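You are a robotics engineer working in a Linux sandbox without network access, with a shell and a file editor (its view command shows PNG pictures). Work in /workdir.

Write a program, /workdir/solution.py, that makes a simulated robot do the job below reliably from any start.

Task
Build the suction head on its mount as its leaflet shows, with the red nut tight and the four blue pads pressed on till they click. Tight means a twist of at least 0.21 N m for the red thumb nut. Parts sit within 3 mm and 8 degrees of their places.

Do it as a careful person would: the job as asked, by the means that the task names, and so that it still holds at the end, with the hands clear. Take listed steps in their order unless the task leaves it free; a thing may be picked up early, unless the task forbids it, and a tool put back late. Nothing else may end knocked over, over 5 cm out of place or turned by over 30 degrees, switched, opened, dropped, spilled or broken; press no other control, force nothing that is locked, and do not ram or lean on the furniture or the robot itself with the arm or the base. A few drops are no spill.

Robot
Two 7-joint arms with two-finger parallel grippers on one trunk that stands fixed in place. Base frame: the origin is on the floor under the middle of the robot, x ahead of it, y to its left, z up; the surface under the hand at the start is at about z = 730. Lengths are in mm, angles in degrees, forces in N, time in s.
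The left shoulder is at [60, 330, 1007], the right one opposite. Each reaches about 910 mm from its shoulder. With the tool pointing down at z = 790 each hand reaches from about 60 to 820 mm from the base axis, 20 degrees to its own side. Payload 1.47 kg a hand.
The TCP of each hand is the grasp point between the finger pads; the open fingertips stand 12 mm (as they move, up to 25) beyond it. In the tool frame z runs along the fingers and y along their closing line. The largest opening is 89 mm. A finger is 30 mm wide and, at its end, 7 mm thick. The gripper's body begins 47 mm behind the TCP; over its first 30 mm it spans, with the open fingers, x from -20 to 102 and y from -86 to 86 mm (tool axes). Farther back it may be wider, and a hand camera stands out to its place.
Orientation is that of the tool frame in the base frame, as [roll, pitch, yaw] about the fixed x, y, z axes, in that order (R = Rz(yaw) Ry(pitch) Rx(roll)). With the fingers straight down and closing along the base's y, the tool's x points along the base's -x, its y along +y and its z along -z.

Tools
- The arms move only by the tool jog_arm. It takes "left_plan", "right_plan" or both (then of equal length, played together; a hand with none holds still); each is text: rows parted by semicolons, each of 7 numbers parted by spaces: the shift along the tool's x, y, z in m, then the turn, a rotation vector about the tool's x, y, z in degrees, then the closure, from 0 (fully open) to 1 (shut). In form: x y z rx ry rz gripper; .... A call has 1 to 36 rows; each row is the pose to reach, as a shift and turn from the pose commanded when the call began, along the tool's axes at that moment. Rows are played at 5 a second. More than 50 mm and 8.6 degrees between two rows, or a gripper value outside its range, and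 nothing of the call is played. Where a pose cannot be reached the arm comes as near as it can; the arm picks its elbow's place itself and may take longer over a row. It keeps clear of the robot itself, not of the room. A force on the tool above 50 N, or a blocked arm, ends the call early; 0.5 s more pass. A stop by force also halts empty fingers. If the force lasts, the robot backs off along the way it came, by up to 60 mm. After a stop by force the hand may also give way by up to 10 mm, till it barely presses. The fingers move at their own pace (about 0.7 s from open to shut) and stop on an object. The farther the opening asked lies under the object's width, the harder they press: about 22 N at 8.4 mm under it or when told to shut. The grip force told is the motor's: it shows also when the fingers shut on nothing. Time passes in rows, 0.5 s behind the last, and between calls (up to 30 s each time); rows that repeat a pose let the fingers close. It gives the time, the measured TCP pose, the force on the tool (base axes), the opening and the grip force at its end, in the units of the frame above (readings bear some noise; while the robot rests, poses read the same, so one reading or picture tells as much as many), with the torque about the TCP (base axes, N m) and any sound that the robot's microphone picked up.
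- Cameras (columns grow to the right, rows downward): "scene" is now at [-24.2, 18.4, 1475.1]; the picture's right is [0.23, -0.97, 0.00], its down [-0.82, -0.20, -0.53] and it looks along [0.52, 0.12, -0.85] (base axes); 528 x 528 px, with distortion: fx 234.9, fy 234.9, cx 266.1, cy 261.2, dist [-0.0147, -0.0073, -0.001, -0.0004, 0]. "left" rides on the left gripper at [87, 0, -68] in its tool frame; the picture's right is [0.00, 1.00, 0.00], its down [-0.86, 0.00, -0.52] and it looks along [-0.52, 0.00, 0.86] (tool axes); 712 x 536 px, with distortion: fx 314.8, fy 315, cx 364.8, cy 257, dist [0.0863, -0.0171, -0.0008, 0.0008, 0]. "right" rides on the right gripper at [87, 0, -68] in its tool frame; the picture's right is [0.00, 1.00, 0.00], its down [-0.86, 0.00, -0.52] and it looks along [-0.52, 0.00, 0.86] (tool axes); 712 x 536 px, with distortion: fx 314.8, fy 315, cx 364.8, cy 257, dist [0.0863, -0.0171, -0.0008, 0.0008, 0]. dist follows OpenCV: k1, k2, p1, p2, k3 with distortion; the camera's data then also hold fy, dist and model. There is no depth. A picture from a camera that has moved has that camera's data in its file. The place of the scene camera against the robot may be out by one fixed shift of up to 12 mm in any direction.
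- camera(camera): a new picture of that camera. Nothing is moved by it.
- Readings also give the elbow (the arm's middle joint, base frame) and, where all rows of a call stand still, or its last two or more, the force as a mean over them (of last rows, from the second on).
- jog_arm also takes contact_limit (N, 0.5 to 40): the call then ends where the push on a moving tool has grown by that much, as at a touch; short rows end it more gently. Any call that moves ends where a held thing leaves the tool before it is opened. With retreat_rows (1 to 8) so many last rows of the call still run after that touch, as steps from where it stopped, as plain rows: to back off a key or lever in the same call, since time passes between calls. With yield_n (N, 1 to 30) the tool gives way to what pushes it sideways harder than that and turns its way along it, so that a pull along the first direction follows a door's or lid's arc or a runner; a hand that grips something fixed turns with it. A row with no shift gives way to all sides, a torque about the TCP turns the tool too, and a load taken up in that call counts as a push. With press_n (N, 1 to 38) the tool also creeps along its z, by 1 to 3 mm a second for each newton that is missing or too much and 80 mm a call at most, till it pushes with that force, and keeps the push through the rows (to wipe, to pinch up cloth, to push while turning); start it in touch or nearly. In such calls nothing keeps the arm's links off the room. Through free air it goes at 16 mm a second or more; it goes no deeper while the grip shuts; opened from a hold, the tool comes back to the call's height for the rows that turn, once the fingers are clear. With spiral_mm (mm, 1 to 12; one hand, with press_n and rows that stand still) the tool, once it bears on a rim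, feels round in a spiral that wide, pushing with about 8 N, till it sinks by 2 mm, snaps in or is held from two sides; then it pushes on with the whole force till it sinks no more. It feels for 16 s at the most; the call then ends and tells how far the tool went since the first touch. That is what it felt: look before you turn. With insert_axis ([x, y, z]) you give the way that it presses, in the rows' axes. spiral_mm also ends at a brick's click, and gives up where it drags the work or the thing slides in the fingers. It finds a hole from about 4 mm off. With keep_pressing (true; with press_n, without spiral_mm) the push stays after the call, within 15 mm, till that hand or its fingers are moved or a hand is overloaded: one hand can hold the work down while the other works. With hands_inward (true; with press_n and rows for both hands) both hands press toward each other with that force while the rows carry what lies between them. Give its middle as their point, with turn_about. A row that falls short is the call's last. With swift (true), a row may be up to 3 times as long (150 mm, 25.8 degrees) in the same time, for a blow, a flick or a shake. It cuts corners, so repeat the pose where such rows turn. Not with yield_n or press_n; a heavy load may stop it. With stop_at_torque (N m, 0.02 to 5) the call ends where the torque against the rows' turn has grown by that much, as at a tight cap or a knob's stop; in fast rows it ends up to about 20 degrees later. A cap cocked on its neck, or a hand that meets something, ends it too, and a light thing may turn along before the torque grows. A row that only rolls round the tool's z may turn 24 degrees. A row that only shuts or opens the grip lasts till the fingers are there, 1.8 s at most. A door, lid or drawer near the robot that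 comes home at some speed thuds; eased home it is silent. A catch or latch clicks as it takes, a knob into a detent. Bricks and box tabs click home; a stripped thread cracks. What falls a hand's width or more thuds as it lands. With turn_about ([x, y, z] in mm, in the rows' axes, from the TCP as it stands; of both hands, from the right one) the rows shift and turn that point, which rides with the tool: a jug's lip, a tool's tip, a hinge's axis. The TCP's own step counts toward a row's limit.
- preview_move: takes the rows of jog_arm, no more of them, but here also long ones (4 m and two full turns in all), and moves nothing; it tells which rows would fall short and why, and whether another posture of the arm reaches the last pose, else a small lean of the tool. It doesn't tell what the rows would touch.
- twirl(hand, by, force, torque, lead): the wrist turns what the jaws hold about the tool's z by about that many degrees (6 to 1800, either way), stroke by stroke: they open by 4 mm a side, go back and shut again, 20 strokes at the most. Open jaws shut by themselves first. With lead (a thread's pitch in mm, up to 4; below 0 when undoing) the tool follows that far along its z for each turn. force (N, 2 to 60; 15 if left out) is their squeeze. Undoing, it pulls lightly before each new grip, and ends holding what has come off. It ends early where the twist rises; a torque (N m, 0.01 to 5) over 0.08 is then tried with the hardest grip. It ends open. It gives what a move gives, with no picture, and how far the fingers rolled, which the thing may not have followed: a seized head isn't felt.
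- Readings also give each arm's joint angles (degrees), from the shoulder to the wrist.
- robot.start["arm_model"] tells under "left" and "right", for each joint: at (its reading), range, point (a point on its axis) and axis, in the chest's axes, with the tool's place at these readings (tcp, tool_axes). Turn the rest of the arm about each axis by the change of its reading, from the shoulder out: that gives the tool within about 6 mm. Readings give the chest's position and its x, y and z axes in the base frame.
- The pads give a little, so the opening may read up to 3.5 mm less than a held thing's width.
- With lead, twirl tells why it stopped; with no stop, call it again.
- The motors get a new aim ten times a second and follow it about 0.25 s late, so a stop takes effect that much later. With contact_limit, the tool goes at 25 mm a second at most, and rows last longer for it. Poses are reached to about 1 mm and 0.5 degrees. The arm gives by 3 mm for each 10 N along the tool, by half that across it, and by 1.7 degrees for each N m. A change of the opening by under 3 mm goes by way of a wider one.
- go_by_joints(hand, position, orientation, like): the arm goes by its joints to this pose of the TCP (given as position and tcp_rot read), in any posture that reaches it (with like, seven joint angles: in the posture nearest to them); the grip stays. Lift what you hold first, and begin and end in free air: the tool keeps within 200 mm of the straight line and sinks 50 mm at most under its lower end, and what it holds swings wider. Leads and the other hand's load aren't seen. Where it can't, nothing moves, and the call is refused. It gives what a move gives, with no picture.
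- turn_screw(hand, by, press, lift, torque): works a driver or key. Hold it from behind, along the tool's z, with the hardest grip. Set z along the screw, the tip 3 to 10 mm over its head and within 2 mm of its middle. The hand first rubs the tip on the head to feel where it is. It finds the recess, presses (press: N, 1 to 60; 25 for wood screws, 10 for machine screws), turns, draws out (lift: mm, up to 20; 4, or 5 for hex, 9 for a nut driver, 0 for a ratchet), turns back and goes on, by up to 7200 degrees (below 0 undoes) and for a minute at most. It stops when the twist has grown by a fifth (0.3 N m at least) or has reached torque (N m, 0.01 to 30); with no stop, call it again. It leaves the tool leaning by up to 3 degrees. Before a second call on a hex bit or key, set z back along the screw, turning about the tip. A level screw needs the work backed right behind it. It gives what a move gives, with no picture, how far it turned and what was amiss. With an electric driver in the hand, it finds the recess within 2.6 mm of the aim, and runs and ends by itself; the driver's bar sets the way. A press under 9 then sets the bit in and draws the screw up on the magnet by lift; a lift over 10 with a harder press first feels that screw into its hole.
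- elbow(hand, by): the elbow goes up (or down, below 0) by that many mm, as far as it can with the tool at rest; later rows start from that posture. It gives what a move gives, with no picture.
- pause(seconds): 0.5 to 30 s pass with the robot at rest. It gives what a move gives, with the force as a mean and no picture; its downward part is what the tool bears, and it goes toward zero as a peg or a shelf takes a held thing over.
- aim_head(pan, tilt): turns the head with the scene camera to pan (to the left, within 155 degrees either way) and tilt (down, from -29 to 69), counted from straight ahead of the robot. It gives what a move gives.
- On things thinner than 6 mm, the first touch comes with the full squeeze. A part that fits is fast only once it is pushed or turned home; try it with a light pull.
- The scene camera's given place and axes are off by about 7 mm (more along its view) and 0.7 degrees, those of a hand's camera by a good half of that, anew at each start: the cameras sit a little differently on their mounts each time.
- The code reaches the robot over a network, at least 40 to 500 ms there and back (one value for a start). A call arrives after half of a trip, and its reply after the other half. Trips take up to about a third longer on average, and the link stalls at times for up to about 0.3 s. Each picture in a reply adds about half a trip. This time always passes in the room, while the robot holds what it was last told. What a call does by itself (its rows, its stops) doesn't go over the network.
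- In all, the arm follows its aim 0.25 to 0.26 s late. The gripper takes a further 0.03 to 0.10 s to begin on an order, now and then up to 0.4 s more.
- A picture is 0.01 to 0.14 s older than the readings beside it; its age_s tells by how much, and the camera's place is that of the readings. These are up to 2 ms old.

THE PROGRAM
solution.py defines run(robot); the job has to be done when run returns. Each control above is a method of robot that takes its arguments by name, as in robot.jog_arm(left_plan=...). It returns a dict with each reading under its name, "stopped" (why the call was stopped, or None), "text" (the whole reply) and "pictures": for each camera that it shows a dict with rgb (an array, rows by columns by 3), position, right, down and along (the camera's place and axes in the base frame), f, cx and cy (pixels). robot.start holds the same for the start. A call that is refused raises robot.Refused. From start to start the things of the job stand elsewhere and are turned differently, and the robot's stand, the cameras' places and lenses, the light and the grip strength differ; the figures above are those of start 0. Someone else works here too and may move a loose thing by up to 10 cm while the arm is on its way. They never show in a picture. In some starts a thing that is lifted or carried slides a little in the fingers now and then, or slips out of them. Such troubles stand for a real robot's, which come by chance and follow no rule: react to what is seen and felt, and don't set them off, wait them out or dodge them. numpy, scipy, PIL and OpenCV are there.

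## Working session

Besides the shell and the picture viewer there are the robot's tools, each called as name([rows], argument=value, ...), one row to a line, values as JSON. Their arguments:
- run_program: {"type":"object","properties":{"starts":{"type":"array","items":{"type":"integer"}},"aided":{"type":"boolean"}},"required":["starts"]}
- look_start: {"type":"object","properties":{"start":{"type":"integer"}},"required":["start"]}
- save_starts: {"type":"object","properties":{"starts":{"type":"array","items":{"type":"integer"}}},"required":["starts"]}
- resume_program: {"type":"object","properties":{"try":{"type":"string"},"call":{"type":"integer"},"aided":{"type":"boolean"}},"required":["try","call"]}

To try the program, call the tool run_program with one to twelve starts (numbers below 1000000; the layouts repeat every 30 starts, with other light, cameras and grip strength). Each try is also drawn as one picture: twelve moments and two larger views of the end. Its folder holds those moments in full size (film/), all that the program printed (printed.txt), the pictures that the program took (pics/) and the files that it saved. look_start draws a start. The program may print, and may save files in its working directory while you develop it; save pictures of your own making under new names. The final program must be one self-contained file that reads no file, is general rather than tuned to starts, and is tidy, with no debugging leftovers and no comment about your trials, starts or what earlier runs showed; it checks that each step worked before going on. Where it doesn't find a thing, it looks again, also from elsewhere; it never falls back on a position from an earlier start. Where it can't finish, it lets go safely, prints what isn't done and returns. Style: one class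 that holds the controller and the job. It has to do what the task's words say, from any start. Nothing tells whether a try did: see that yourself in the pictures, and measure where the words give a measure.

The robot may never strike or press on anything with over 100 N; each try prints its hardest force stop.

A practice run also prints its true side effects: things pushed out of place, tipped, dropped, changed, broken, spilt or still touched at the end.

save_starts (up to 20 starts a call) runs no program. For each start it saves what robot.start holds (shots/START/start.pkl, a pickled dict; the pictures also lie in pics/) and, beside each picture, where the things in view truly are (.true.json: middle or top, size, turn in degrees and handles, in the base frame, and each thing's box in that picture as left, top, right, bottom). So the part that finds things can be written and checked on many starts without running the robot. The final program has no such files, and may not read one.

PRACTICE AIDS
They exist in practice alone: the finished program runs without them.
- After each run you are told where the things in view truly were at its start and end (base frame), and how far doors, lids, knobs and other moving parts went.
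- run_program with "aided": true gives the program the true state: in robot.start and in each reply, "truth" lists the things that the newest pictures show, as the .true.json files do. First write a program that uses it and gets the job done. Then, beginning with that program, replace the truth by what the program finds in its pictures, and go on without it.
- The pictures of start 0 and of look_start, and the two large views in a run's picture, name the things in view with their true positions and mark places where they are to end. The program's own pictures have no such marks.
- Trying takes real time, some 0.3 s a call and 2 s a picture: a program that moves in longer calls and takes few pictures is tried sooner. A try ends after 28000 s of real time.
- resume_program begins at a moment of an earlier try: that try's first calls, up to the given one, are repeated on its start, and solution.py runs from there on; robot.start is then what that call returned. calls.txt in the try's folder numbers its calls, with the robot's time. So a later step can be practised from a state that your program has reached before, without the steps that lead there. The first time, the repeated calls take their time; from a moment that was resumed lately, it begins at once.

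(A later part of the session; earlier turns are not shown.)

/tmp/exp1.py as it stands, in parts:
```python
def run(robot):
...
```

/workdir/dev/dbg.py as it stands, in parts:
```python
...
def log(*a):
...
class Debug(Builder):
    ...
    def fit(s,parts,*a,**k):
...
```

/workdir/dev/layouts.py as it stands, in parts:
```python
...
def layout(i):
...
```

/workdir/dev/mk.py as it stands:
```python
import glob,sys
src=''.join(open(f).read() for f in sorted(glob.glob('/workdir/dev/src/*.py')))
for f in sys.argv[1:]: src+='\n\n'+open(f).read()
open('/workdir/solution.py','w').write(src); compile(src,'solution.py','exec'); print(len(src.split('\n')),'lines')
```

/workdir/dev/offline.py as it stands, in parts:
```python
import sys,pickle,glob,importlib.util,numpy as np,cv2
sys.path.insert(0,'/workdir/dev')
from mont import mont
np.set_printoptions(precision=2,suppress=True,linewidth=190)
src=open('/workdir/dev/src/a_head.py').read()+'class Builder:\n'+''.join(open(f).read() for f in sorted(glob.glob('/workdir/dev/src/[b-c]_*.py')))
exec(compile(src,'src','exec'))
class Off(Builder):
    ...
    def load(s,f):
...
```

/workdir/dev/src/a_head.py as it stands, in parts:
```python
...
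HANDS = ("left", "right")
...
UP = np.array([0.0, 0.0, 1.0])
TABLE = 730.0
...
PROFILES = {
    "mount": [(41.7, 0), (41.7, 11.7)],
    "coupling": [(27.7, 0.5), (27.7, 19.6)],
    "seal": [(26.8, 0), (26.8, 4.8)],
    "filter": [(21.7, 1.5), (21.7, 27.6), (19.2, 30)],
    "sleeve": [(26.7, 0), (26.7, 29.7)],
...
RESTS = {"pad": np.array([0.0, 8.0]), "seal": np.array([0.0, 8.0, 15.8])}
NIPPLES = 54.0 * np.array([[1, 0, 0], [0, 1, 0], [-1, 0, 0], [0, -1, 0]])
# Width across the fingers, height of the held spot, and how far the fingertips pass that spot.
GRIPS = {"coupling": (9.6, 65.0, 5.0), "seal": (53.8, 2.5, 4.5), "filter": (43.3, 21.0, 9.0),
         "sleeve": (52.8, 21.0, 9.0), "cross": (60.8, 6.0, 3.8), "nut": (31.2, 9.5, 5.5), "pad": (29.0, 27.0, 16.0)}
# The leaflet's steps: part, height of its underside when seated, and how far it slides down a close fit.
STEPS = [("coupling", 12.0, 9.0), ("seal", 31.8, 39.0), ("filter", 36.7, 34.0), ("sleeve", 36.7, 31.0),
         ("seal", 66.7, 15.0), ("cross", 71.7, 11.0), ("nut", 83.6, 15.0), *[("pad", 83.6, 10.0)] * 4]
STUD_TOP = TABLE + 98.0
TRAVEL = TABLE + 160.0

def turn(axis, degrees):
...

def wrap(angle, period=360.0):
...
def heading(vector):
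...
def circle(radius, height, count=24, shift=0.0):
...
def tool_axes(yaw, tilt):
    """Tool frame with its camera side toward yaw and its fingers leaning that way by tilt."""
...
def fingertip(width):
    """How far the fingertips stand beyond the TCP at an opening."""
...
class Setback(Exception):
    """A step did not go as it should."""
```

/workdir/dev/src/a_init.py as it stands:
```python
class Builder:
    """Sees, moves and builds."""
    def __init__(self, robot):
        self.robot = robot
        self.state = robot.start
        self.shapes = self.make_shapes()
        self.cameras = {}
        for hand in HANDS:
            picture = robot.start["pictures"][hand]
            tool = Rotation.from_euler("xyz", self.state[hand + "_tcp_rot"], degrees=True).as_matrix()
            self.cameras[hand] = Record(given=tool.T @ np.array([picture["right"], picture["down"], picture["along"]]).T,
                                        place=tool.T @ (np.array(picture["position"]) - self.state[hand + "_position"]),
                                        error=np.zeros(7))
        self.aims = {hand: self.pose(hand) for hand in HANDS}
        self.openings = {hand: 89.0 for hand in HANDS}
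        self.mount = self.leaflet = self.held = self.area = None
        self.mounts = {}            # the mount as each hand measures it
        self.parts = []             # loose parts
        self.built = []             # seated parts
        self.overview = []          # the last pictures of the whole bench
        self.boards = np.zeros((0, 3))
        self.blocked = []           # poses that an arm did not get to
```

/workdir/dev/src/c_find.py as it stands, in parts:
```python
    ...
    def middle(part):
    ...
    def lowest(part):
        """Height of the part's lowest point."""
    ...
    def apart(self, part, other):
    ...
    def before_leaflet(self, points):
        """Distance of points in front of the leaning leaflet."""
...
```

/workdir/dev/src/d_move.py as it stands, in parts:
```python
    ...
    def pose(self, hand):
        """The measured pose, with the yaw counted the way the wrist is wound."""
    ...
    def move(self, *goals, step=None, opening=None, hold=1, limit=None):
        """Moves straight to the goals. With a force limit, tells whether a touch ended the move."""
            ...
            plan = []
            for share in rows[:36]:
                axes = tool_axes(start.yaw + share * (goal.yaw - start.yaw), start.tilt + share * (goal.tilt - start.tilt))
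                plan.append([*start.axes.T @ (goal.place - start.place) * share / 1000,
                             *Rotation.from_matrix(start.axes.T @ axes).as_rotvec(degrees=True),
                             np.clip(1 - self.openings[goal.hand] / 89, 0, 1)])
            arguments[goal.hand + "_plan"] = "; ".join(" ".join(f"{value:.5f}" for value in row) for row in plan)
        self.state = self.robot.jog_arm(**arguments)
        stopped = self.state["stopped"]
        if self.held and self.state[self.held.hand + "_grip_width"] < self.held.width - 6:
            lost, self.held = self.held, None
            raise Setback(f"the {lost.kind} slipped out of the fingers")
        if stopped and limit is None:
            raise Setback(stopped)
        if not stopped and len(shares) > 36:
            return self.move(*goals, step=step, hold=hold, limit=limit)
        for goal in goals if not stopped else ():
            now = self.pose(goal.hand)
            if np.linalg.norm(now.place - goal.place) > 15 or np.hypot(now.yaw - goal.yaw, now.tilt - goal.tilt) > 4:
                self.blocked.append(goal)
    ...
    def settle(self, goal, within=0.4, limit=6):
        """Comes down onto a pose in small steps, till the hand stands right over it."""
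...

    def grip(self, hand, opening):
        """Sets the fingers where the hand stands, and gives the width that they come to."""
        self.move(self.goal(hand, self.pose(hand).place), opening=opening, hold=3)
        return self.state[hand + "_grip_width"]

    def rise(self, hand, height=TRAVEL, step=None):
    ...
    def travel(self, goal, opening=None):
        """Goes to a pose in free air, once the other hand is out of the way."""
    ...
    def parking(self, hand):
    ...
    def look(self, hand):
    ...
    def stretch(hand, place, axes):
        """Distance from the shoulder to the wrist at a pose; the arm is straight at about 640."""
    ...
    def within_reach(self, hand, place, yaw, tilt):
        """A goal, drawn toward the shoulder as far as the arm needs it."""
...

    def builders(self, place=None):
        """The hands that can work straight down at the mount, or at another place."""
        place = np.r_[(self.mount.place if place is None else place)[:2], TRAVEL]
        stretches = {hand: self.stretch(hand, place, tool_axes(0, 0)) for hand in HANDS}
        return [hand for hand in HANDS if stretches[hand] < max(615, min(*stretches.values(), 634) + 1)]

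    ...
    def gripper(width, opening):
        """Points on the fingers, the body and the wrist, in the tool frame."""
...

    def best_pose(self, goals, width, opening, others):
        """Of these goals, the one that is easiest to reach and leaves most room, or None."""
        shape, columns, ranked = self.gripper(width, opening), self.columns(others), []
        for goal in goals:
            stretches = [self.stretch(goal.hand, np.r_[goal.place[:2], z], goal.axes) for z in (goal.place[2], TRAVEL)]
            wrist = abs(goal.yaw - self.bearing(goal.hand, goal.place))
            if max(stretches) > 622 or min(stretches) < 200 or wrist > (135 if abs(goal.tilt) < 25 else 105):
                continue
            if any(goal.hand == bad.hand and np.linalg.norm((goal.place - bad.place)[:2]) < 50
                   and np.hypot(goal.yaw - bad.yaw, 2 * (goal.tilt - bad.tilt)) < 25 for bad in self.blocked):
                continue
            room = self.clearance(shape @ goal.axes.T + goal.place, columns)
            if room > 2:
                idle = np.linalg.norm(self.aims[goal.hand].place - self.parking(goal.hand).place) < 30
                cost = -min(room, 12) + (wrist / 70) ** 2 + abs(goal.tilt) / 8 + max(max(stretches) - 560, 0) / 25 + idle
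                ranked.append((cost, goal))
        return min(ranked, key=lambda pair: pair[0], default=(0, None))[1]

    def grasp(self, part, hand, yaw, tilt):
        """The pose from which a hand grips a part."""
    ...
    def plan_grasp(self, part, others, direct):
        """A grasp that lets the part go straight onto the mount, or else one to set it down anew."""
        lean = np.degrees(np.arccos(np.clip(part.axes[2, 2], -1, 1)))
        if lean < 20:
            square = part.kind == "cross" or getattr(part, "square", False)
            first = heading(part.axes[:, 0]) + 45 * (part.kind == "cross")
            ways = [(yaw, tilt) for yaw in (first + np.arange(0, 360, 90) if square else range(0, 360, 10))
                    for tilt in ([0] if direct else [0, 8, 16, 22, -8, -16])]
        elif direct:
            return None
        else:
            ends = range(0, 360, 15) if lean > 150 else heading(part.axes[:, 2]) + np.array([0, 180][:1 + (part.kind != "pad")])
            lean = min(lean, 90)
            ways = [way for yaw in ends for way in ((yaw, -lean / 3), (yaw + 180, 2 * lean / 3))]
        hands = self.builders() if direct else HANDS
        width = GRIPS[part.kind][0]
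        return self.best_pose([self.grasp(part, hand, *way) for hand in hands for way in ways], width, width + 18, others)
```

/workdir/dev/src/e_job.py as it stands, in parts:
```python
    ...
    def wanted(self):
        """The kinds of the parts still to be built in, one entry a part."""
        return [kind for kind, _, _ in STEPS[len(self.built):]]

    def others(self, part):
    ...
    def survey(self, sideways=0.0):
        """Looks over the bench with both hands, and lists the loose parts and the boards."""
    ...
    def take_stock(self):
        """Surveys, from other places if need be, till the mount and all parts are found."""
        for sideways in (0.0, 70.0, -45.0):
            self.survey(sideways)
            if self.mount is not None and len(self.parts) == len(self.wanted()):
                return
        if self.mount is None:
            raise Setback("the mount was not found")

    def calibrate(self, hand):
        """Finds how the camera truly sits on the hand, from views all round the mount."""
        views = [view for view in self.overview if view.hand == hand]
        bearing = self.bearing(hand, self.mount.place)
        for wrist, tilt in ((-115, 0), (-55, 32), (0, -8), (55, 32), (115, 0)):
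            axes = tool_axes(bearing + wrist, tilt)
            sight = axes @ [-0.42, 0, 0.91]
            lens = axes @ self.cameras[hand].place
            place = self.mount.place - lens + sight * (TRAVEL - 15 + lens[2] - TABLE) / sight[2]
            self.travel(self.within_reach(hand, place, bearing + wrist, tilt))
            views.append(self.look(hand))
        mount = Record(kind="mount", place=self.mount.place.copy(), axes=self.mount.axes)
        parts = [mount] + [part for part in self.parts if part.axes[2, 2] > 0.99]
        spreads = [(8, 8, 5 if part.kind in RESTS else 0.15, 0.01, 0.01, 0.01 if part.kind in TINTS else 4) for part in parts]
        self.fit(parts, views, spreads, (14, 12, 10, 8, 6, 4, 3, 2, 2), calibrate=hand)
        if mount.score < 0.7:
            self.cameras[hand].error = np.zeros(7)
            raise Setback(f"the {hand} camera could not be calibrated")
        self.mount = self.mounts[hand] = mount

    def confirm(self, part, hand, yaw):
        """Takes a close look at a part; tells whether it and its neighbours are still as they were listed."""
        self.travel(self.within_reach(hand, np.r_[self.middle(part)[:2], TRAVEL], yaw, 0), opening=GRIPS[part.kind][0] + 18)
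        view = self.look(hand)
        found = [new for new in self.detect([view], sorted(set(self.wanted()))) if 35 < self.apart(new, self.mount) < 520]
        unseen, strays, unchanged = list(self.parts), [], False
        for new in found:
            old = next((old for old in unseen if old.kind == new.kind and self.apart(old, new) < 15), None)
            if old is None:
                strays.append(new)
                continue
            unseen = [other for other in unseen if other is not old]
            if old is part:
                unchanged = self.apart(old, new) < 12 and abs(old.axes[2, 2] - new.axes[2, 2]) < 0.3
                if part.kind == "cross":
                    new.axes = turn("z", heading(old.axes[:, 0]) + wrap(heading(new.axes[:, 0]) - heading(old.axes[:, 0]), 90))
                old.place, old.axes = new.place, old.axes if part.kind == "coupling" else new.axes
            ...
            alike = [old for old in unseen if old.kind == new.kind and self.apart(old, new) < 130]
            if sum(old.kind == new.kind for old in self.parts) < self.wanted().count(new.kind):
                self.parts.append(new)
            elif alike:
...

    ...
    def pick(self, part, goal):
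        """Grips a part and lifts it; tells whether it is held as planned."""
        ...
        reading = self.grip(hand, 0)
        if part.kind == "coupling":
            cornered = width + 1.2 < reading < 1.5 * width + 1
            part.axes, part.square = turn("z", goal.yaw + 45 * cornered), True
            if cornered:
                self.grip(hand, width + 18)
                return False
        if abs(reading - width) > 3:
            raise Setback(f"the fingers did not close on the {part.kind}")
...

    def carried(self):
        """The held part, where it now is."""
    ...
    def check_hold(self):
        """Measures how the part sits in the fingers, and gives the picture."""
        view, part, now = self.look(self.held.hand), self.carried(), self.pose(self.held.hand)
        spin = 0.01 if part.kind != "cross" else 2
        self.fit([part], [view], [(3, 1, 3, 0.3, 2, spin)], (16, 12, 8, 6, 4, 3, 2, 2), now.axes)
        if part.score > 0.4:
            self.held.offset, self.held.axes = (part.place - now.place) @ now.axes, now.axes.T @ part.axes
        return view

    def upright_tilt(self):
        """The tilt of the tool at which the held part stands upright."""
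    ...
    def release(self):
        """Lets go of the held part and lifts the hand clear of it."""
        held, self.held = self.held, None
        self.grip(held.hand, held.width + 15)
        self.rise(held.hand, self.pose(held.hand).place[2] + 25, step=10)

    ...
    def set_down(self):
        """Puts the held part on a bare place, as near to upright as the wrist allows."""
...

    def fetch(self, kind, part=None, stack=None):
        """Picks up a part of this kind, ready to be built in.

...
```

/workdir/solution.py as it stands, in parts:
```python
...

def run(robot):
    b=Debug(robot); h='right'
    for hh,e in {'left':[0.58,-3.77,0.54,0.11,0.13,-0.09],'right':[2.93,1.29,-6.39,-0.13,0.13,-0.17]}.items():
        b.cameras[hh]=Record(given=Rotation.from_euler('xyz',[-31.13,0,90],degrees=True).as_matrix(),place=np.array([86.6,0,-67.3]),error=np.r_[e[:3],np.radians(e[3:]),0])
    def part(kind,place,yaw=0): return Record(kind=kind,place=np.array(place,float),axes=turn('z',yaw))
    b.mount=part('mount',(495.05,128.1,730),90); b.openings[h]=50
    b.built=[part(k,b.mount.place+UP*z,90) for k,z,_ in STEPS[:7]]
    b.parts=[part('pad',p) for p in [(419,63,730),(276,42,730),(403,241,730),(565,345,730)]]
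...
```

View /tmp/m.png

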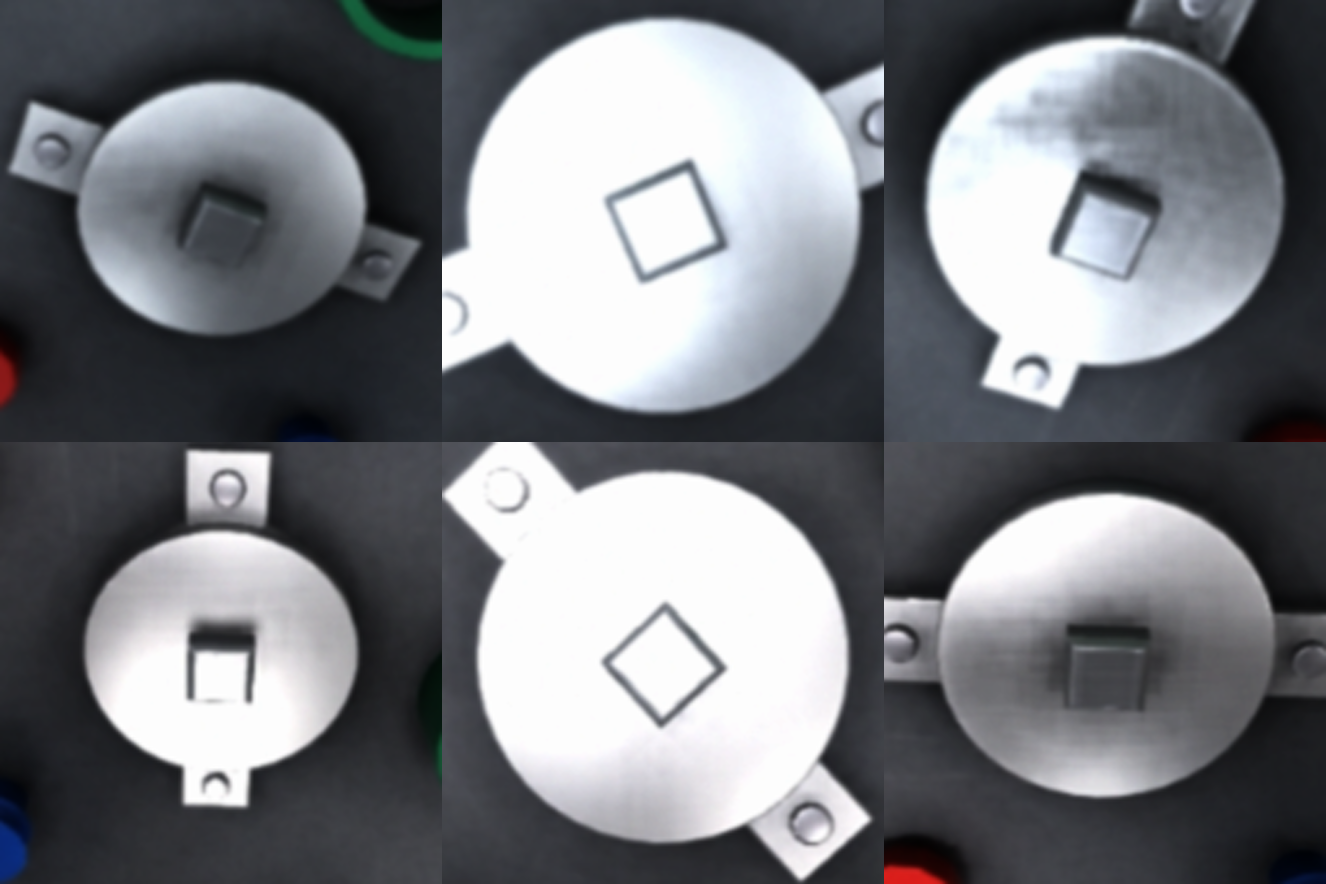

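```bash
cd /workdir && python3 - <<'E'
import re
def sub(f,a,b,n=1):
    s=open(f).read(); assert s.count(a)>=1,(f,a); open(f,'w').write(s.replace(a,b) if n==0 else s.replace(a,b,n))
H='dev/src/a_head.py'; I='dev/src/a_init.py'; D='dev/src/d_move.py'; J='dev/src/e_job.py'
sub(H,'"coupling": (9.6, 65.0, 5.0)','"coupling": (9.6, 66.5, 5.0)')
sub(H,'''STEPS = [("coupling", 12.0, 9.0), ("seal", 31.8, 39.0), ("filter", 36.7, 34.0), ("sleeve", 36.7, 31.0),
         ("seal", 66.7, 15.0), ("cross", 71.7, 11.0), ("nut", 83.6, 15.0), *[("pad", 83.6, 10.0)] * 4]
STUD_TOP = TABLE + 98.0
''','''STEPS = [("coupling", 12.0, 9.0), ("seal", 31.8, 51.0), ("filter", 36.7, 46.0), ("sleeve", 36.7, 31.0),
         ("seal", 66.7, 16.0), ("cross", 71.7, 27.0), ("nut", 83.6, 7.0), *[("pad", 83.6, 10.0)] * 4]
ORDER = [kind for kind, _, _ in STEPS]
THREAD = 8.0                # how far above its seat the nut takes the thread
PITCH = 1.25
''')
sub(I,'''        self.blocked = []           # poses that an arm did not get to
''','''        self.blocked = []           # poses that an arm did not get to
        self.placed = False         # whether the part of the present step has been put on
        self.clicked = False        # whether it has been heard to snap in
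''')
sub(D,'''        stopped = self.state["stopped"]
''','''        stopped = self.state["stopped"]
        self.clicked |= any(sound in line for line in self.state["text"].splitlines() if line.startswith("heard")
                            for sound in ("snap", "click"))
''')
sub(D,'''    def builders(self, place=None):
        """The hands that can work straight down at the mount, or at another place."""
        place = np.r_[(self.mount.place if place is None else place)[:2], TRAVEL]
''','''    def builders(self):
        """The hands that can work straight down at the seat of the present step."""
        place = np.r_[self.seated(len(self.built)).place[:2], TRAVEL]
''')
sub(D,'''    def best_pose(self, goals, width, opening, others):''','''    def best_pose(self, goals, width, opening, others, reach=622):''')
sub(D,'''if max(stretches) > 622 or''','''if max(stretches) > reach or''')
sub(J,'''        return [kind for kind, _, _ in STEPS[len(self.built):]]
''','''        return ORDER[len(self.built):]

    def missing(self, kind):
        """Whether fewer loose parts of a kind are known than are still needed."""
        return sum(part.kind == kind for part in self.parts) < self.wanted().count(kind)
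''')
sub(J,'''            if sum(old.kind == new.kind for old in self.parts) < self.wanted().count(new.kind):
''','''            if self.missing(new.kind):
''')
sub(J,'''            if self.mount is not None and len(self.parts) == len(self.wanted()):
                return
        if self.mount is None:
            raise Setback("the mount was not found")
''','''            if self.mount is not None and len(self.parts) == len(self.wanted()):
                break
        if self.mount is None:
            raise Setback("the mount was not found")
        if self.area is None:
            self.area = cv2.convexHull(np.array([part.place[:2] for part in [self.mount, *self.parts]], np.float32))
''')
sub(J,'''        """Finds how the camera truly sits on the hand, from views all round the mount."""
''','''        """Finds, once, how the camera truly sits on the hand, from views all round the mount."""
        if hand in self.mounts:
            return
''')
sub(J,'''        if part.kind == "coupling":
            cornered = width + 1.2 < reading < 1.5 * width + 1
            part.axes, part.square = turn("z", goal.yaw + 45 * cornered), True
            if cornered:
                self.grip(hand, width + 18)
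                return False
''','''        if part.kind == "coupling" and width - 3 < reading < 1.5 * width + 1:
            # Fingers that rest on the square's corners stand wider than on its flats.
            skew = np.degrees(np.arcsin(min(reading / width / np.sqrt(2), 1))) - 45 if reading > width + 0.7 else 0
            before = getattr(part, "skew", 90.0)
            part.skew = np.copysign(skew, before if skew < abs(before) else -before)
            part.axes = turn("z", goal.yaw + part.skew)
            if skew:
                self.grip(hand, width + 18)
                return False
''')
sub(D,'''getattr(part, "square", False)''','''hasattr(part, "skew")''')
sub(J,'''        view, part, now = self.look(self.held.hand), self.carried(), self.pose(self.held.hand)
        spin = 0.01 if part.kind != "cross" else 2
        self.fit([part], [view], [(3, 1, 3, 0.3, 2, spin)], (16, 12, 8, 6, 4, 3, 2, 2), now.axes)
        if part.score > 0.4:
            self.held.offset, self.held.axes = (part.place - now.place) @ now.axes, now.axes.T @ part.axes
        return view
''','''        view, now, fits = self.look(self.held.hand), self.pose(self.held.hand), []
        for ahead, down, pivot in ((0, 0, 0), (0, 6, 0), (6, 0, 0), (-6, 0, 0), (0, 0, 14), (0, 0, -14), (0, 12, 0)):
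            part, swing = self.carried(), Rotation.from_rotvec(now.axes[:, 1] * np.radians(pivot)).as_matrix()
            pinch = now.place + now.axes[:, 2] * (fingertip(self.held.width) - GRIPS[part.kind][2])
            part.place, part.axes = pinch + swing @ (part.place - pinch) + now.axes @ [ahead, 0, down], swing @ part.axes
            self.fit([part], [view], [(3, 1, 3, 0.3, 2, 2 if part.kind == "cross" else 0.01)], (16, 12, 8, 6, 4, 3, 2, 2), now.axes)
            fits.append(part)
            if part.score > 0.62:
                break
        part = max(fits, key=lambda part: part.score + 0.08 * (part is fits[0]))
        if part.score > 0.4:
            self.held.offset, self.held.axes = (part.place - now.place) @ now.axes, now.axes.T @ part.axes
        return view
''')
sub(J,'''        held, self.held = self.held, None
        self.grip(held.hand, held.width + 15)
''','''        self.ease(self.held.hand)
        held, self.held = self.held, None
        self.grip(held.hand, held.width + 15)
''')
sub(D,'''    def grip(self, hand, opening):''','''    def ease(self, hand):
        """Gives way to what pushes on the hand, so that it does not jump when the fingers open."""
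        for _ in range(3):
            force = np.array(self.state[hand + "_contact_force"])
            if np.linalg.norm(force) > 4:
                self.move(self.goal(hand, self.pose(hand).place + force * [0.15, 0.15, 0.3]))

    def grip(self, hand, opening):''')
s=open(J).read()
i=s.index('    def fetch(')
s=s[:i]+'''    def fetch(self, part, stack=None):
        """Picks up this part, or its like, ready to be built in.

        A part that lies badly is first set down anew. Given the stack that will stand in its way
        later, the part is only made ready and left on the bench.
        """
        kind = part.kind
        for _ in range(12):
            if not any(part is other for other in self.parts):
                if self.missing(kind):
                    self.take_stock()
                part = min((other for other in self.parts if other.kind == kind), key=lambda other: self.apart(other, part), default=None)
                if part is None:
                    raise Setback(f"no {kind} was found")
            goal = self.plan_grasp(part, stack or self.others(part), True)
            if goal and stack:
                return
            direct = goal is not None
            goal = goal or self.plan_grasp(part, self.others(part), False)
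            if goal is None:
                raise Setback(f"the {kind} cannot be gripped where it is")
            self.calibrate(goal.hand)
            if not self.confirm(part, goal.hand, goal.yaw):
                continue
            yaw = goal.yaw
            if kind == "cross":
                yaw += wrap(heading(part.axes[:, 0]) + 45 - yaw, 90)
            elif abs(part.axes[2, 2]) < 0.9:
                yaw += wrap(heading(part.axes[:, 2]) - yaw, 180)
            if self.pick(part, self.grasp(part, goal.hand, yaw, goal.tilt)):
                if direct:
                    return
                part = self.set_down()
        raise Setback(f"the {kind} could not be picked up")

    def make_way(self):
        """Moves aside the parts that the growing stack would put out of the fingers' reach."""
        for part in list(self.parts):
            last = max(step for step, kind in enumerate(ORDER) if kind == part.kind)
            stack = self.built + [self.seated(step) for step in range(len(self.built), last)]
            if (self.apart(part, self.mount) < 170 and last > len(self.built) and len(self.built) <= ORDER.index("cross")
                    and not self.plan_grasp(part, stack, True) and self.plan_grasp(part, self.others(part), False)):
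                self.fetch(part, stack)

'''
open(J,'w').write(s)
open('dev/src/f_build.py','w').write('''    # ------------------------------------------------------------------ building

    def seated(self, step, hand=None):
        """The part of a step as it is to sit, by one hand's measure."""
        kind, height, _ = STEPS[step]
        base = self.mounts.get(hand, self.mount)
        place = base.place
        if kind == "pad":
            base = next((part for part in self.built if part.kind == "cross"), base)
            place = base.place + base.axes @ NIPPLES[step - ORDER.index("pad")]
        return Record(kind=kind, place=np.r_[place[:2], TABLE + height], axes=base.axes)

    def plan_seat(self):
        """The pose in which the hand holds its part upright on the seat."""
        held, tilt = self.held, self.upright_tilt()
        target, tilt = self.seated(len(self.built), held.hand), tilt * (abs(tilt) > 1.5)
        target.place[2] += THREAD * (held.kind == "nut")
        first = heading(target.axes[:, 0]) - heading(tool_axes(0, tilt) @ held.axes[:, 0])
        yaws = first + np.arange(0, 360, 90 if held.kind in ("coupling", "cross") else 15)
        goals = [self.goal(held.hand, target.place - tool_axes(yaw, tilt) @ held.offset, yaw, tilt) for yaw in yaws]
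        others = self.parts + [part for part in self.built if part.kind in ("nut", "pad")]
        goal = self.best_pose(goals, held.width, held.width + 15, others, reach=634)
        if goal is None or abs(tilt) > (15 if held.kind in ("coupling", "pad", "nut") else 8):
            raise Setback(f"the {held.kind} cannot be put on as it is held")
        return goal

    def hover(self, hand, yaw):
        """Goes to where the camera sees the whole stack."""
        height = TRAVEL + 30 * (len(self.built) >= ORDER.index("nut"))
        self.travel(self.within_reach(hand, np.r_[self.mount.place[:2], height], yaw, 0))

    def insert(self, seat, feelers):
        """Lowers the held part onto its seat. Where it meets a rim, it tries the next shift and turn."""
        hand, slide = seat.hand, STEPS[len(self.built)][2]
        level = slide
        for shift, twist in feelers:
            self.settle(self.goal(hand, seat.place + shift + UP * (level + 2), seat.yaw + twist, seat.tilt))
            level, before = self.pose(hand).place[2] - seat.place[2], np.inf
            while level < before - 4:
                self.move(self.goal(hand, height=seat.place[2] - 5), step=3.0 if level > 30 else 1.6, limit=4)
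                level, before = self.pose(hand).place[2] - seat.place[2], level
                if level < min(5.0, slide / 2):
                    return True
                self.aims[hand].place = self.pose(hand).place + 0.12 * np.array(self.state[hand + "_contact_force"])
        self.move(self.goal(hand, height=seat.place[2] + slide + 8), step=4, hold=0)
        return False

    def put_on(self):
        """Takes the held part to its seat, and lets go of it there."""
        hand, kind = self.held.hand, self.held.kind
        for radius, count in ((0.0, 1), (1.0, 5), (2.0, 9)):
            self.hover(hand, self.plan_seat().yaw)
            view = self.check_hold()
            if kind == "pad":
                self.fit([self.built[ORDER.index("cross")]], [view], [(1, 1, 0.3, 0.2, 0.2, 4)])
            seat, self.clicked = self.plan_seat(), False
            feelers = [(shift, 0.0) for shift in [np.zeros(3), *circle(radius, 0, count)]]
            if kind in ("coupling", "cross"):
                feelers[1:1] = [(np.zeros(3), side * (3.0 + 2.5 * radius)) for side in (1, -1)]
            if kind == "pad" or abs(seat.tilt) > 0:
                self.move(self.goal(hand, seat.place, seat.yaw, seat.tilt, height=max(seat.place[2] + 28, TRAVEL - 10)), hold=0)
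            if self.insert(seat, feelers):
                break
        else:
            raise Setback(f"the {kind} would not go onto its seat")
        if kind == "pad" and not self.clicked:
            self.move(self.goal(hand, self.pose(hand).place, height=seat.place[2] - 8), step=1.2, limit=8)
        self.placed = True
        self.release()

    def working_hand(self):
        """The hand that is nearest to the present seat, of those that reach it."""
        hand = min(self.builders(), key=lambda hand: np.linalg.norm(self.pose(hand).place - self.mount.place))
        self.calibrate(hand)
        return hand

    def inspect(self):
        """How far above its seat the part of the present step is seen, or None if it is not there."""
        hand = self.working_hand()
        for wrist in (None, 60, -60):
            bearing = self.bearing(hand, self.mount.place)
            self.hover(hand, np.clip(self.aims[hand].yaw, bearing - 110, bearing + 110) if wrist is None else bearing + wrist)
            view, target, fits = self.look(hand), self.seated(len(self.built), hand), []
            for above in (0.0, 8.0):
                part = Record(kind=target.kind, place=target.place + UP * above, axes=target.axes)
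                self.fit([part], [view], [(0.3, 0.3, 4, 0.01, 0.01, 3 if part.kind == "cross" else 0.01)])
                fits.append(part)
            part = max(fits, key=lambda part: part.score)
            if part.score > 0.5 and self.apart(part, target) < 3 and part.place[2] > target.place[2] - 4:
                return part.place[2] - target.place[2]
        return None

    def tighten(self):
        """Runs the nut down its thread, till the wrist feels well over the twist asked for."""
        hand = self.working_hand()
        nut = self.seated(len(self.built), hand)
        goal = self.grasp(nut, hand, self.bearing(hand, nut.place), 0)
        height = goal.place[2] + THREAD / 2
        if np.linalg.norm((self.pose(hand).place - goal.place)[:2]) > 5:
            self.travel(self.goal(hand, goal.place, goal.yaw, 0, height=TRAVEL))
        self.move(self.goal(hand, goal.place, goal.yaw, 0, height=height + 25), opening=GRIPS["nut"][0] + 16, hold=0)
        for torque in (0.3, 0.3, 0.3, 0.3, 0.26, 0.24):
            if not self.settle(self.goal(hand, goal.place, height=height), within=0.6):
                raise Setback("the fingers met something on the way to the nut")
            self.state = self.robot.twirl(hand=hand, by=1800, lead=PITCH, torque=torque)
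            self.aims[hand], self.openings[hand] = self.goal(hand, goal.place), self.state[hand + "_grip_width"]
            self.aims[hand].yaw, height = self.pose(hand).yaw, max(self.pose(hand).place[2], goal.place[2])
            if "torque asked" in self.state["text"]:
                return
        raise Setback("the nut did not get tight")

    def push_home(self):
        """Presses the pad on its nipple with the shut fingertips."""
        hand = self.working_hand()
        top = self.seated(len(self.built), hand).place + UP * (PROFILES["pad"][-1][1] + fingertip(0))
        self.travel(self.goal(hand, top, self.bearing(hand, top), 0, height=TRAVEL), opening=0)
        self.settle(self.goal(hand, top + UP * 13), within=1.0)
        for force in (6, 12):
            if not self.clicked:
                self.move(self.goal(hand, top - UP * 12), step=1.5, limit=force)
        self.ease(hand)
        self.rise(hand, step=10)

    def build_step(self):
        """Builds in the next part of the leaflet, and checks that it sits."""
        kind = ORDER[len(self.built)]
        if not self.placed:
            self.make_way()
            if self.missing(kind):
                self.take_stock()
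            alike = [part for part in self.parts if part.kind == kind]
            if not alike:
                raise Setback(f"no {kind} was found")
            self.fetch(min(alike, key=lambda part: (not self.plan_grasp(part, self.others(part), True), self.apart(part, self.mount))))
            self.put_on()
        if kind == "nut":
            self.tighten()
        if kind == "pad" and not self.clicked:
            self.push_home()
        gap = self.inspect()
        if gap is None:
            self.take_stock()
            self.placed = self.missing(kind)
        if not self.placed or gap is not None and gap > 4:
            raise Setback(f"the {kind} is not on its seat")
        self.built.append(self.seated(len(self.built)))
        self.placed = False

    def free_hands(self):
        """Lifts the hands clear of the work, and sets down what they hold."""
        if self.held:
            self.rise(self.held.hand, step=10)
            self.set_down()
        for hand in HANDS:
            if self.pose(hand).place[2] < TRAVEL - 10:
                self.grip(hand, max(self.openings[hand], self.state[hand + "_grip_width"] + 8))
                self.rise(hand, step=10)

    def recover(self):
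        """Finds out how things stand after a setback."""
        self.free_hands()
        if not self.placed:
            self.survey()
        if self.mount is None or self.area is None:
            self.take_stock()
        if not self.placed and self.missing(ORDER[len(self.built)]):
            self.placed, self.clicked = self.inspect() is not None, False

    def build(self):
        """Does the whole job, going on after setbacks, and says what is left undone."""
        setbacks = 0
        while self.wanted() and setbacks < 12:
            try:
                if setbacks > self.recovered:
                    self.recover()
                    self.recovered = setbacks
                if self.mount is None:
                    self.take_stock()
                self.build_step()
            except (Setback, self.robot.Refused) as trouble:
                setbacks += 1
                self.say(f"Setback: {trouble}")
        for _ in range(3):
            try:
                self.free_hands()
                for hand in HANDS:
                    self.rise(hand)
                    self.move(self.parking(hand), hold=0)
                break
            except (Setback, self.robot.Refused) as trouble:
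                self.say(f"Setback: {trouble}")
        self.say("Not done: " + ", ".join(self.wanted()) if self.wanted() else "The suction head is built.")

    @staticmethod
    def say(text):
        print(text)
''')
sub(I,'''        self.clicked = False ''','''        self.recovered = 0
        self.clicked = False ''')
open('dev/run.py','w').write('''def run(robot):
    Builder(robot).build()
''')
open('dev/rundbg.py','w').write('''def run(robot):
    b=Debug(robot)
    try: b.build()
    except Exception: log('## CRASH',traceback.format_exc())
    print(''.join(l[:230]+('' if len(l)<=230 else '\\n') for l in open('log.txt') if l.startswith('##') or l.startswith('  File') or 'Error' in l))
''')
E
python3 dev/mk.py dev/run.py
```

```text
1099 lines
```

```bash
cd /workdir && cat > dev/kin.py <<'E'
import sys,glob,time,numpy as np
sys.path.insert(0,'/workdir/dev')
from layouts import layout
np.set_printoptions(precision=1,suppress=True,linewidth=190)
exec(compile(''.join(open(f).read() for f in sorted(glob.glob('/workdir/dev/src/*.py'))),'src','exec'))
class Rob:
    class Refused(Exception): pass
    def twirl(s,**k): return dict(s.b.state,text='torque asked')
class Kin(Builder):
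    def __init__(s,i):
        M,P,T=layout(i); s.i=i; s.notes=[]
        s.robot=Rob(); s.robot.b=s; s.shapes=None
        s.P={h:Record(hand=h,place=np.array([466,460. if h=='left' else -18,1000]),yaw=170.,tilt=0.,axes=tool_axes(170,0)) for h in HANDS}
        s.state={h+k:v for h in HANDS for k,v in (('_grip_width',89),('_contact_force',[0,0,0]))}
        s.aims={h:s.pose(h) for h in HANDS}; s.openings={h:89 for h in HANDS}
        s.mount=s.leaflet=s.held=s.area=None; s.mounts={}; s.parts=[]; s.built=[]; s.overview=[]; s.boards=np.zeros((0,3)); s.blocked=[]; s.placed=s.clicked=False; s.recovered=0
        s.M=M; s.T=T; s.true=[]
        half={'coupling':43,'seal':2.4,'filter':15,'sleeve':15,'cross':11,'nut':7.3,'pad':13.5}
        for k,c,y,t in P:
            p=Record(kind=k,place=c-UP*half[k],axes=turn('z',y))
            p.place[2]=min(TABLE+RESTS.get(k,np.zeros(1)),key=lambda z:abs(z-p.place[2]))
            if t>170: p.axes=turn('x',180); p.place[2]=757
            s.true.append(p)
        s.worst=99
    def pose(s,h): p=s.P[h]; return Record(hand=h,place=p.place.copy(),yaw=p.yaw,tilt=p.tilt,axes=p.axes)
    def move(s,*goals,step=None,opening=None,hold=1,limit=None):
        for g in goals:
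            s.aims[g.hand]=g; a=s.P[g.hand]; pl=g.place.copy(); stop=False
            if opening is not None: s.openings[g.hand]=opening
            if limit and limit<=4 and s.held:
                c=s.carried(); z=s.lowest(Record(kind=c.kind,place=pl+g.axes@s.held.offset,axes=c.axes))
                t=s.seated(len(s.built)); floor=t.place[2]+THREAD*(t.kind=='nut') if s.apart(c,t)<5 else TABLE
                if z<floor: pl[2]+=floor-z; stop=True; s.clicked=True
            st=s.stretch(g.hand,pl,g.axes); wr=g.yaw-s.bearing(g.hand,pl)
            if st>628 or abs(wr)>140: s.notes.append(f'stretch{st:.0f}/wr{wr:.0f}')
            if s.mount is not None:
                for u in np.linspace(.1,1,10):
                    ax=tool_axes(a.yaw+u*(g.yaw-a.yaw),a.tilt+u*(g.tilt-a.tilt)); q=a.place+u*(pl-a.place)
                    w=s.held.width if s.held else s.openings[g.hand]
                    pts=s.gripper(w,w)@ax.T+q
                    r=s.before_leaflet(pts).min()
                    if r<3: s.notes.append(f'leaflet{r:.0f}@{len(s.built)}'); break
            s.P[g.hand]=Record(hand=g.hand,place=pl,yaw=g.yaw,tilt=g.tilt,axes=g.axes)
        return stop
    def grip(s,h,o):
        s.openings[h]=o; return GRIPS[s.cur.kind][0] if o==0 else o
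    def pick(s,part,goal):
        s.cur=part; s.notes.append(f"{part.kind[:3]}:{goal.hand[0]}{'' if goal.tilt==0 else '/t%.0f'%goal.tilt}"); return super().pick(part,goal)
    def set_down(s):
        p=super().set_down(); s.notes.append(f'>{p.place[0]:.0f},{p.place[1]:.0f}'); return p
    def look(s,h): return None
    def fit(s,parts,*a,**k):
        for p in parts: p.score=1
    def check_hold(s): return None
    def survey(s,sideways=0):
        for h in HANDS: s.move(s.goal(h,[600,175*(1 if h=='left' else -1),1010],0,17))
        if s.mount is None:
            s.mount=Record(kind='mount',place=np.r_[s.M,TABLE],axes=turn('z',90)); s.parts=s.true
            L=[t for t in s.T if 'leaflet' in t['name']]
            if L:
                away=turn('z',L[0]['yaw']+90)[:,0]; s.leaflet=Record(away=away,foot=np.r_[L[0]['centre'][:2],TABLE]-away*55)
            else: s.leaflet=Record(away=np.array([1,0,0.]),foot=s.mount.place+[170,0,0])
            B=[]
            for t in s.T:
                if 'board' in t['name'] and t['name'].split()[0] in ('pad','seal'):
                    B+=[np.r_[(t['centre']+turn('z',t['yaw'])@[x,y,0])[:2],738] for x in np.arange(-.5,.51,.04)*t['size'][0] for y in np.arange(-.5,.51,.2)*t['size'][1]]
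            s.boards=np.array(B).reshape(-1,3)
            s.boards=np.array([b for b in s.boards if not any(p.place[2]>735 and np.linalg.norm((p.place-b)[:2])<1 for p in s.parts)]).reshape(-1,3)
    def confirm(s,part,hand,yaw):
        s.travel(s.within_reach(hand, np.r_[s.middle(part)[:2], TRAVEL], yaw, 0), opening=GRIPS[part.kind][0] + 18); return True
    def inspect(s): s.hover(s.working_hand(),s.aims[s.working_hand()].yaw); return 0
    def from_above(s,view,centre,half,scale=1.5):
        t=np.arange(-half,half+.1,scale); pl=centre+np.dstack([*np.meshgrid(t,t,indexing='ij'),np.zeros((len(t),)*2)])
        v=np.ones((len(t),)*2,bool); v[0]=v[-1]=v[:,0]=v[:,-1]=False
        return np.zeros((len(t),len(t),3)),v,pl
    def free_spots(s,near): s.overview=[Record(hand='x')]; r=super().free_spots(near); s.overview=[]; return r
    def say(s,t): s.notes.append('['+t+']')
for i in map(int,sys.argv[1:]) if sys.argv[1:] else range(30):
    k=Kin(i); t=time.time(); k.build(); print(i,f'{time.time()-t:.1f}s',' '.join(k.notes).replace('The suction head is built.','OK')[:420])
E
python3 dev/kin.py
```

```text
Traceback (most recent call last):
  File "/workdir/dev/kin.py", line 79, in <module>
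    k=Kin(i); t=time.time(); k.build(); print(i,f'{time.time()-t:.1f}s',' '.join(k.notes).replace('The suction head is built.','OK')[:420])
                             ~~~~~~~^^
  File "src", line 1077, in build
  File "src", line 1032, in build_step
  File "src", line 876, in fetch
  File "src", line 700, in calibrate
AttributeError: 'Kin' object has no attribute 'cameras'
```

```bash
cd /workdir && sed -i "s/^    def look(s,h): return None/    def look(s,h): return None\n    cameras={h:Record(place=np.array([86.6,0,-67.3]),error=np.zeros(7)) for h in HANDS}/" dev/kin.py && python3 dev/kin.py
```

```text
0 16.9s cou:l sea:l fil:l sle:l sea:l/t-8 >320,313 sea:l/t-8 >320,313 sea:l/t-8 >320,313 sea:l/t-8 >320,313 sea:l/t-8 >320,313 sea:l/t-8 >320,313 sea:l/t-8 >320,313 sea:l/t-8 >320,313 sea:l/t-8 >320,313 sea:l/t-8 >320,313 sea:l/t-8 >320,313 sea:l/t-8 >320,313 [Setback: the seal could not be picked up] sea:l/t-8 >320,313 sea:l/t-8 >320,313 sea:l/t-8 >320,313 sea:l/t-8 >320,313 sea:l/t-8 >320,313 sea:l/t-8 >320,313 sea:l/t-8 >
1 1.6s cou:l sea:l fil:l sle:l sea:r cro:r nut:r pad:r pad:l pad:l pad:l [OK]
2 1.6s pad:l >335,143 pad:l/t8 >395,-67 cou:l sea:l fil:l sle:l sea:l cro:l nut:l pad:r pad:r pad:r pad:r [OK]
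3 1.9s cou:l sea:l fil:l sle:l sea:l cro:l nut:l pad:l pad:l pad:l pad:l [OK]
4 2.0s fil:l/t16 >570,263 cou:l sea:l fil:l sle:l sea:l cro:l nut:l pad:l pad:l pad:r pad:l [OK]
5 1.7s sle:l/t22 >560,233 cou:l/t22 >470,113 cou:l sea:l fil:l sle:l sea:l cro:r/t8 [Setback: there is no bare place for the cross] [Setback: there is no bare place for the cross] [Setback: there is no bare place for the cross] [Setback: there is no bare place for the cross] [Setback: there is no bare place for the cross] [Setback: there is no bare place for the cross] [Setback: there is no bare place for the cross] [Setbac
6 3.7s nut:r/t22 >585,-167 pad:r >450,13 cou:r sea:r fil:l sle:l sea:l cro:r nut:r pad:r pad:r pad:r pad:r [OK]
7 2.9s nut:r >365,128 cou:l sea:l fil:l sle:l sea:l cro:r nut:r pad:l pad:l pad:l pad:l [OK]
8 2.1s nut:l/t22 >455,128 cou:l sea:l fil:r sle:r sea:r cro:r nut:r pad:l pad:r pad:l pad:r [OK]
9 2.8s cou:l sea:l fil:l sle:l sea:l cro:r nut:r pad:l pad:l pad:l pad:l [OK]
10 3.3s pad:r >385,28 pad:r/t8 >580,163 cou:l sea:l [Setback: the filter cannot be gripped where it is] [Setback: the filter cannot be gripped where it is] [Setback: the filter cannot be gripped where it is] [Setback: the filter cannot be gripped where it is] [Setback: the filter cannot be gripped where it is] [Setback: the filter cannot be gripped where it is] [Setback: the filter cannot be gripped where it is] [Setback: th
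11 2.8s cou:l sea:l fil:r sle:r sea:r cro:r nut:r pad:r pad:r pad:r pad:r [OK]
12 3.2s nut:r >485,-227 cou:l sea:l fil:l sle:l sea:l cro:r nut:r pad:r pad:r pad:r pad:l [OK]
13 2.9s pad:r/t16 >630,-162 cou:l sea:l fil:l sle:l sea:l cro:r nut:l pad:r pad:r pad:r pad:r/t-8 >540,-132 pad:l [OK]
14 1.9s cou:l sea:l fil:l/t22 >630,343 fil:l sle:l sea:l cro:l nut:l pad:l pad:l pad:l pad:l [OK]
15 2.2s cou:r sea:r fil:r sle:r sea:r cro:r nut:l pad:r pad:l pad:r pad:r [OK]
16 1.7s cro:l/t22 >620,293 cou:l sea:l fil:l sle:l sea:l cro:l nut:l pad:l pad:l pad:r >590,-67 pad:l pad:r >425,-22 pad:l [OK]
17 2.3s cou:l sea:l fil:l sle:l sea:l cro:r nut:l pad:r pad:r pad:r pad:l [OK]
18 3.7s cou:l sea:l fil:l sle:l sea:l cro:r nut:r pad:l pad:r pad:r pad:r [OK]
19 3.0s pad:r/t8 >580,98 pad:r/t-16 >325,-22 cou:r sea:r fil:l sle:l sea:l cro:r nut:r pad:l pad:l pad:l pad:r/t-30 >313,-150 pad:r/t-30 >325,-157 pad:r [OK]
20 1.7s pad:l >530,-117 cou:l sea:l fil:l sle:l sea:l cro:r nut:r pad:r pad:r pad:r pad:l [OK]
21 3.5s nut:r >490,-182 cou:l sea:l fil:l sle:l sea:l cro:r nut:r pad:r pad:r pad:r pad:r [OK]
22 3.0s cou:l sea:l fil:r sle:r sea:l cro:r nut:r pad:l pad:l pad:l pad:l/t-8 >530,-147 pad:r [OK]
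23 3.5s pad:r >460,-167 cou:l sea:l [Setback: the filter cannot be gripped where it is] [Setback: the filter cannot be gripped where it is] [Setback: the filter cannot be gripped where it is] [Setback: the filter cannot be gripped where it is] [Setback: the filter cannot be gripped where it is] [Setback: the filter cannot be gripped where it is] [Setback: the filter cannot be gripped where it is] [Setback: the filter cannot 
24 3.2s pad:l/t-8 >425,233 cou:l sea:l fil:l sle:l sea:r cro:r nut:l pad:r pad:l pad:l pad:l [OK]
25 3.8s sle:r/t16 >615,83 nut:r >375,-97 cou:l sea:l fil:l sle:l sea:l cro:r nut:r pad:l pad:l pad:r pad:r [OK]
26 1.5s cou:l sea:l fil:l sle:l sea:l cro:r nut:l pad:r pad:r pad:r pad:l [OK]
27 2.8s cou:l sea:l fil:l sle:l sea:l cro:r nut:l pad:l pad:r pad:r pad:r >540,-132 pad:l [OK]
28 2.4s cou:l sea:l fil:r sle:r sea:r cro:r nut:r pad:r pad:r pad:l pad:l [OK]
29 1.5s pad:l/t8 >385,193 pad:l/t16 >430,238 cou:l sea:l fil:l sle:l sea:l cro:l nut:l pad:l pad:r pad:r pad:l [OK]
```

```bash
cd /workdir && cat > /tmp/t.py <<'E'
import pickle,glob,numpy as np,sys
from scipy.spatial.transform import Rotation
sys.path.insert(0,'dev')
SH={"left": np.array([60.0, 330.0, 1007.0]), "right": np.array([60.0, -330.0, 1007.0])}
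R=[]
for f in glob.glob('runs/*/*.pkl'):
    try: L=pickle.load(open(f,'rb'))['last']
    except Exception: continue
    for h in SH:
        ax=Rotation.from_euler('xyz',L[h+'_tcp_rot'],degrees=True).as_matrix()
        x,y,z=(SH[h]-L[h+'_position'])@ax
        R.append((round(np.hypot(np.hypot(x,y)-76,z+247)),L[h+'_joint angles'],L[h+'_position'],h))
R.sort(key=lambda r:r[0]); last=-99
for r in R:
    if r[0]>last+25: print(r); last=r[0]
s=pickle.load(open('shots/0/start.pkl','rb'))
print([j['range'] for j in s['arm_model']['left']['joints']] if 'joints' in s['arm_model']['left'] else s['arm_model']['left'])
from layouts import layout
for i in (5,10,23):
    M,P,T=layout(i); print(i,M,[(k,(c[:2]-M).astype(int).tolist()) for k,c,_,_ in P],[(t['name'],(np.array(t['centre'][:2])-M).tolist(),t['yaw'],t['size']) for t in T if 'leaf' in t['name'] or 'board' in t['name']])
E
python3 /tmp/t.py
```

```text
(209, [-3.3, -21.2, 30.4, 166.0, 19.3, 34.0, 5.3], [317.6, 221.2, 806.6], 'left')
(242, [-72.7, -24.0, 99.8, 149.2, 89.4, 7.5, 126.0], [480.2, 246.9, 830.3], 'left')
(274, [-9.0, -16.9, 35.9, 152.7, 27.0, 18.0, -19.8], [456.2, 157.6, 901.2], 'left')
(306, [-47.6, -31.3, 59.7, 145.6, 32.6, 56.2, 8.4], [403.0, 242.6, 887.9], 'left')
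(338, [-82.9, -34.8, 100.6, 137.2, 49.0, 47.8, 161.8], [451.6, 208.7, 801.5], 'left')
(365, [-38.8, -13.5, 56.2, 135.0, 3.8, 22.7, 16.6], [560.3, -183.9, 981.6], 'right')
(393, [-20.5, 2.6, 57.3, 128.7, -2.8, 50.0, -81.5], [419.0, 64.0, 890.0], 'left')
(419, [-18.3, 13.8, 44.6, 122.8, -13.0, 48.4, -95.8], [495.9, 128.2, 862.8], 'left')
(450, [-90.5, -41.0, 97.9, 112.6, 44.6, 68.1, 169.8], [530.8, 152.8, 899.7], 'left')
(476, [35.7, 16.0, 12.9, 108.8, -4.3, 55.8, 30.6], [419.0, 62.0, 898.3], 'right')
(504, [-90.4, -94.0, 66.3, 95.2, 91.8, 114.2, 175.2], [504.0, -10.2, 897.1], 'left')
(532, [31.5, 26.8, 13.9, 93.0, -7.2, 61.0, -42.7], [491.8, 71.3, 900.1], 'right')
(558, [36.4, 38.3, 13.6, 84.5, -10.8, 57.5, 12.7], [495.0, 127.8, 844.9], 'right')
(590, [93.5, 58.4, -59.1, 71.4, 22.9, 72.4, 86.7], [463.5, 169.0, 881.0], 'right')
{'at': [-41.18, -9.83, 21.84, 122.24, 3.95, 66.94, 158.81], 'range': [[-175.0, 175.0], [-116.0, 118.0], [-175.0, 175.0], [-3.0, 181.0], [-175.0, 175.0], [-95.0, 178.0], [-175.0, 175.0]], 'point': [[60.0, 330.0, 0.0], [60.0, 330.0, 0.0], [22.4, 297.1, 288.7], [71.4, 314.0, 297.0], [395.4, 433.9, 234.0], [395.4, 433.9, 234.0], [466.2, 461.3, 137.0]], 'axis': [[0.0, 0.0, -1.0], [-0.6585, 0.7526, 0.0], [0.1284, 0.1124, -0.9853], [-0.3354, 0.9399, 0.0635], [-0.8579, -0.3326, 0.3917], [-0.3615, 0.9324, 0.0001], [0.0001, 0.0, 1.0]], 'slides': [False, False, False, False, False, False, False], 'tcp': [466.2, 461.4, -12.8], 'tool_axes': [[-1.0, 0.0, 0.0001], [0.0, 1.0, 0.0], [-0.0001, 0.0, -1.0]]}
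5 [645.  78.] [('coupling', [74, -39]), ('seal', [-195, 224]), ('seal', [-173, 137]), ('filter', [-36, 219]), ('sleeve', [115, 77]), ('cross', [49, -168]), ('nut', [-78, -167]), ('pad', [22, 148]), ('pad', [14, -272]), ('pad', [-35, 110]), ('pad', [-202, -201])] [('seal board', [-184.0, 181.0], -76.0, [160.0, 56.0, 22.0]), ('pad board', [-135.0, -135.0], -90.0, [220.0, 44.0, 15.0])]
10 [545. -22.] [('coupling', [63, 119]), ('seal', [-167, 238]), ('seal', [-158, 148]), ('filter', [161, 263]), ('sleeve', [-45, 199]), ('cross', [8, -165]), ('nut', [45, 245]), ('pad', [-89, 7]), ('pad', [88, 25]), ('pad', [-239, -2]), ('pad', [-183, -154])] [('pad board', [-135.0, -135.0], -90.0, [220.0, 44.0, 15.0]), ('seal board', [-162.0, 193.0], -84.0, [160.0, 56.0, 22.0])]
23 [545. -22.] [('coupling', [85, 91]), ('seal', [-102, 151]), ('seal', [-101, 61]), ('filter', [161, 239]), ('sleeve', [19, 266]), ('cross', [33, -180]), ('nut', [-207, 165]), ('pad', [-208, -128]), ('pad', [-93, -14]), ('pad', [-13, 108]), ('pad', [62, -25])] [('seal board', [-101.0, 106.0], -90.0, [160.0, 56.0, 22.0])]
```

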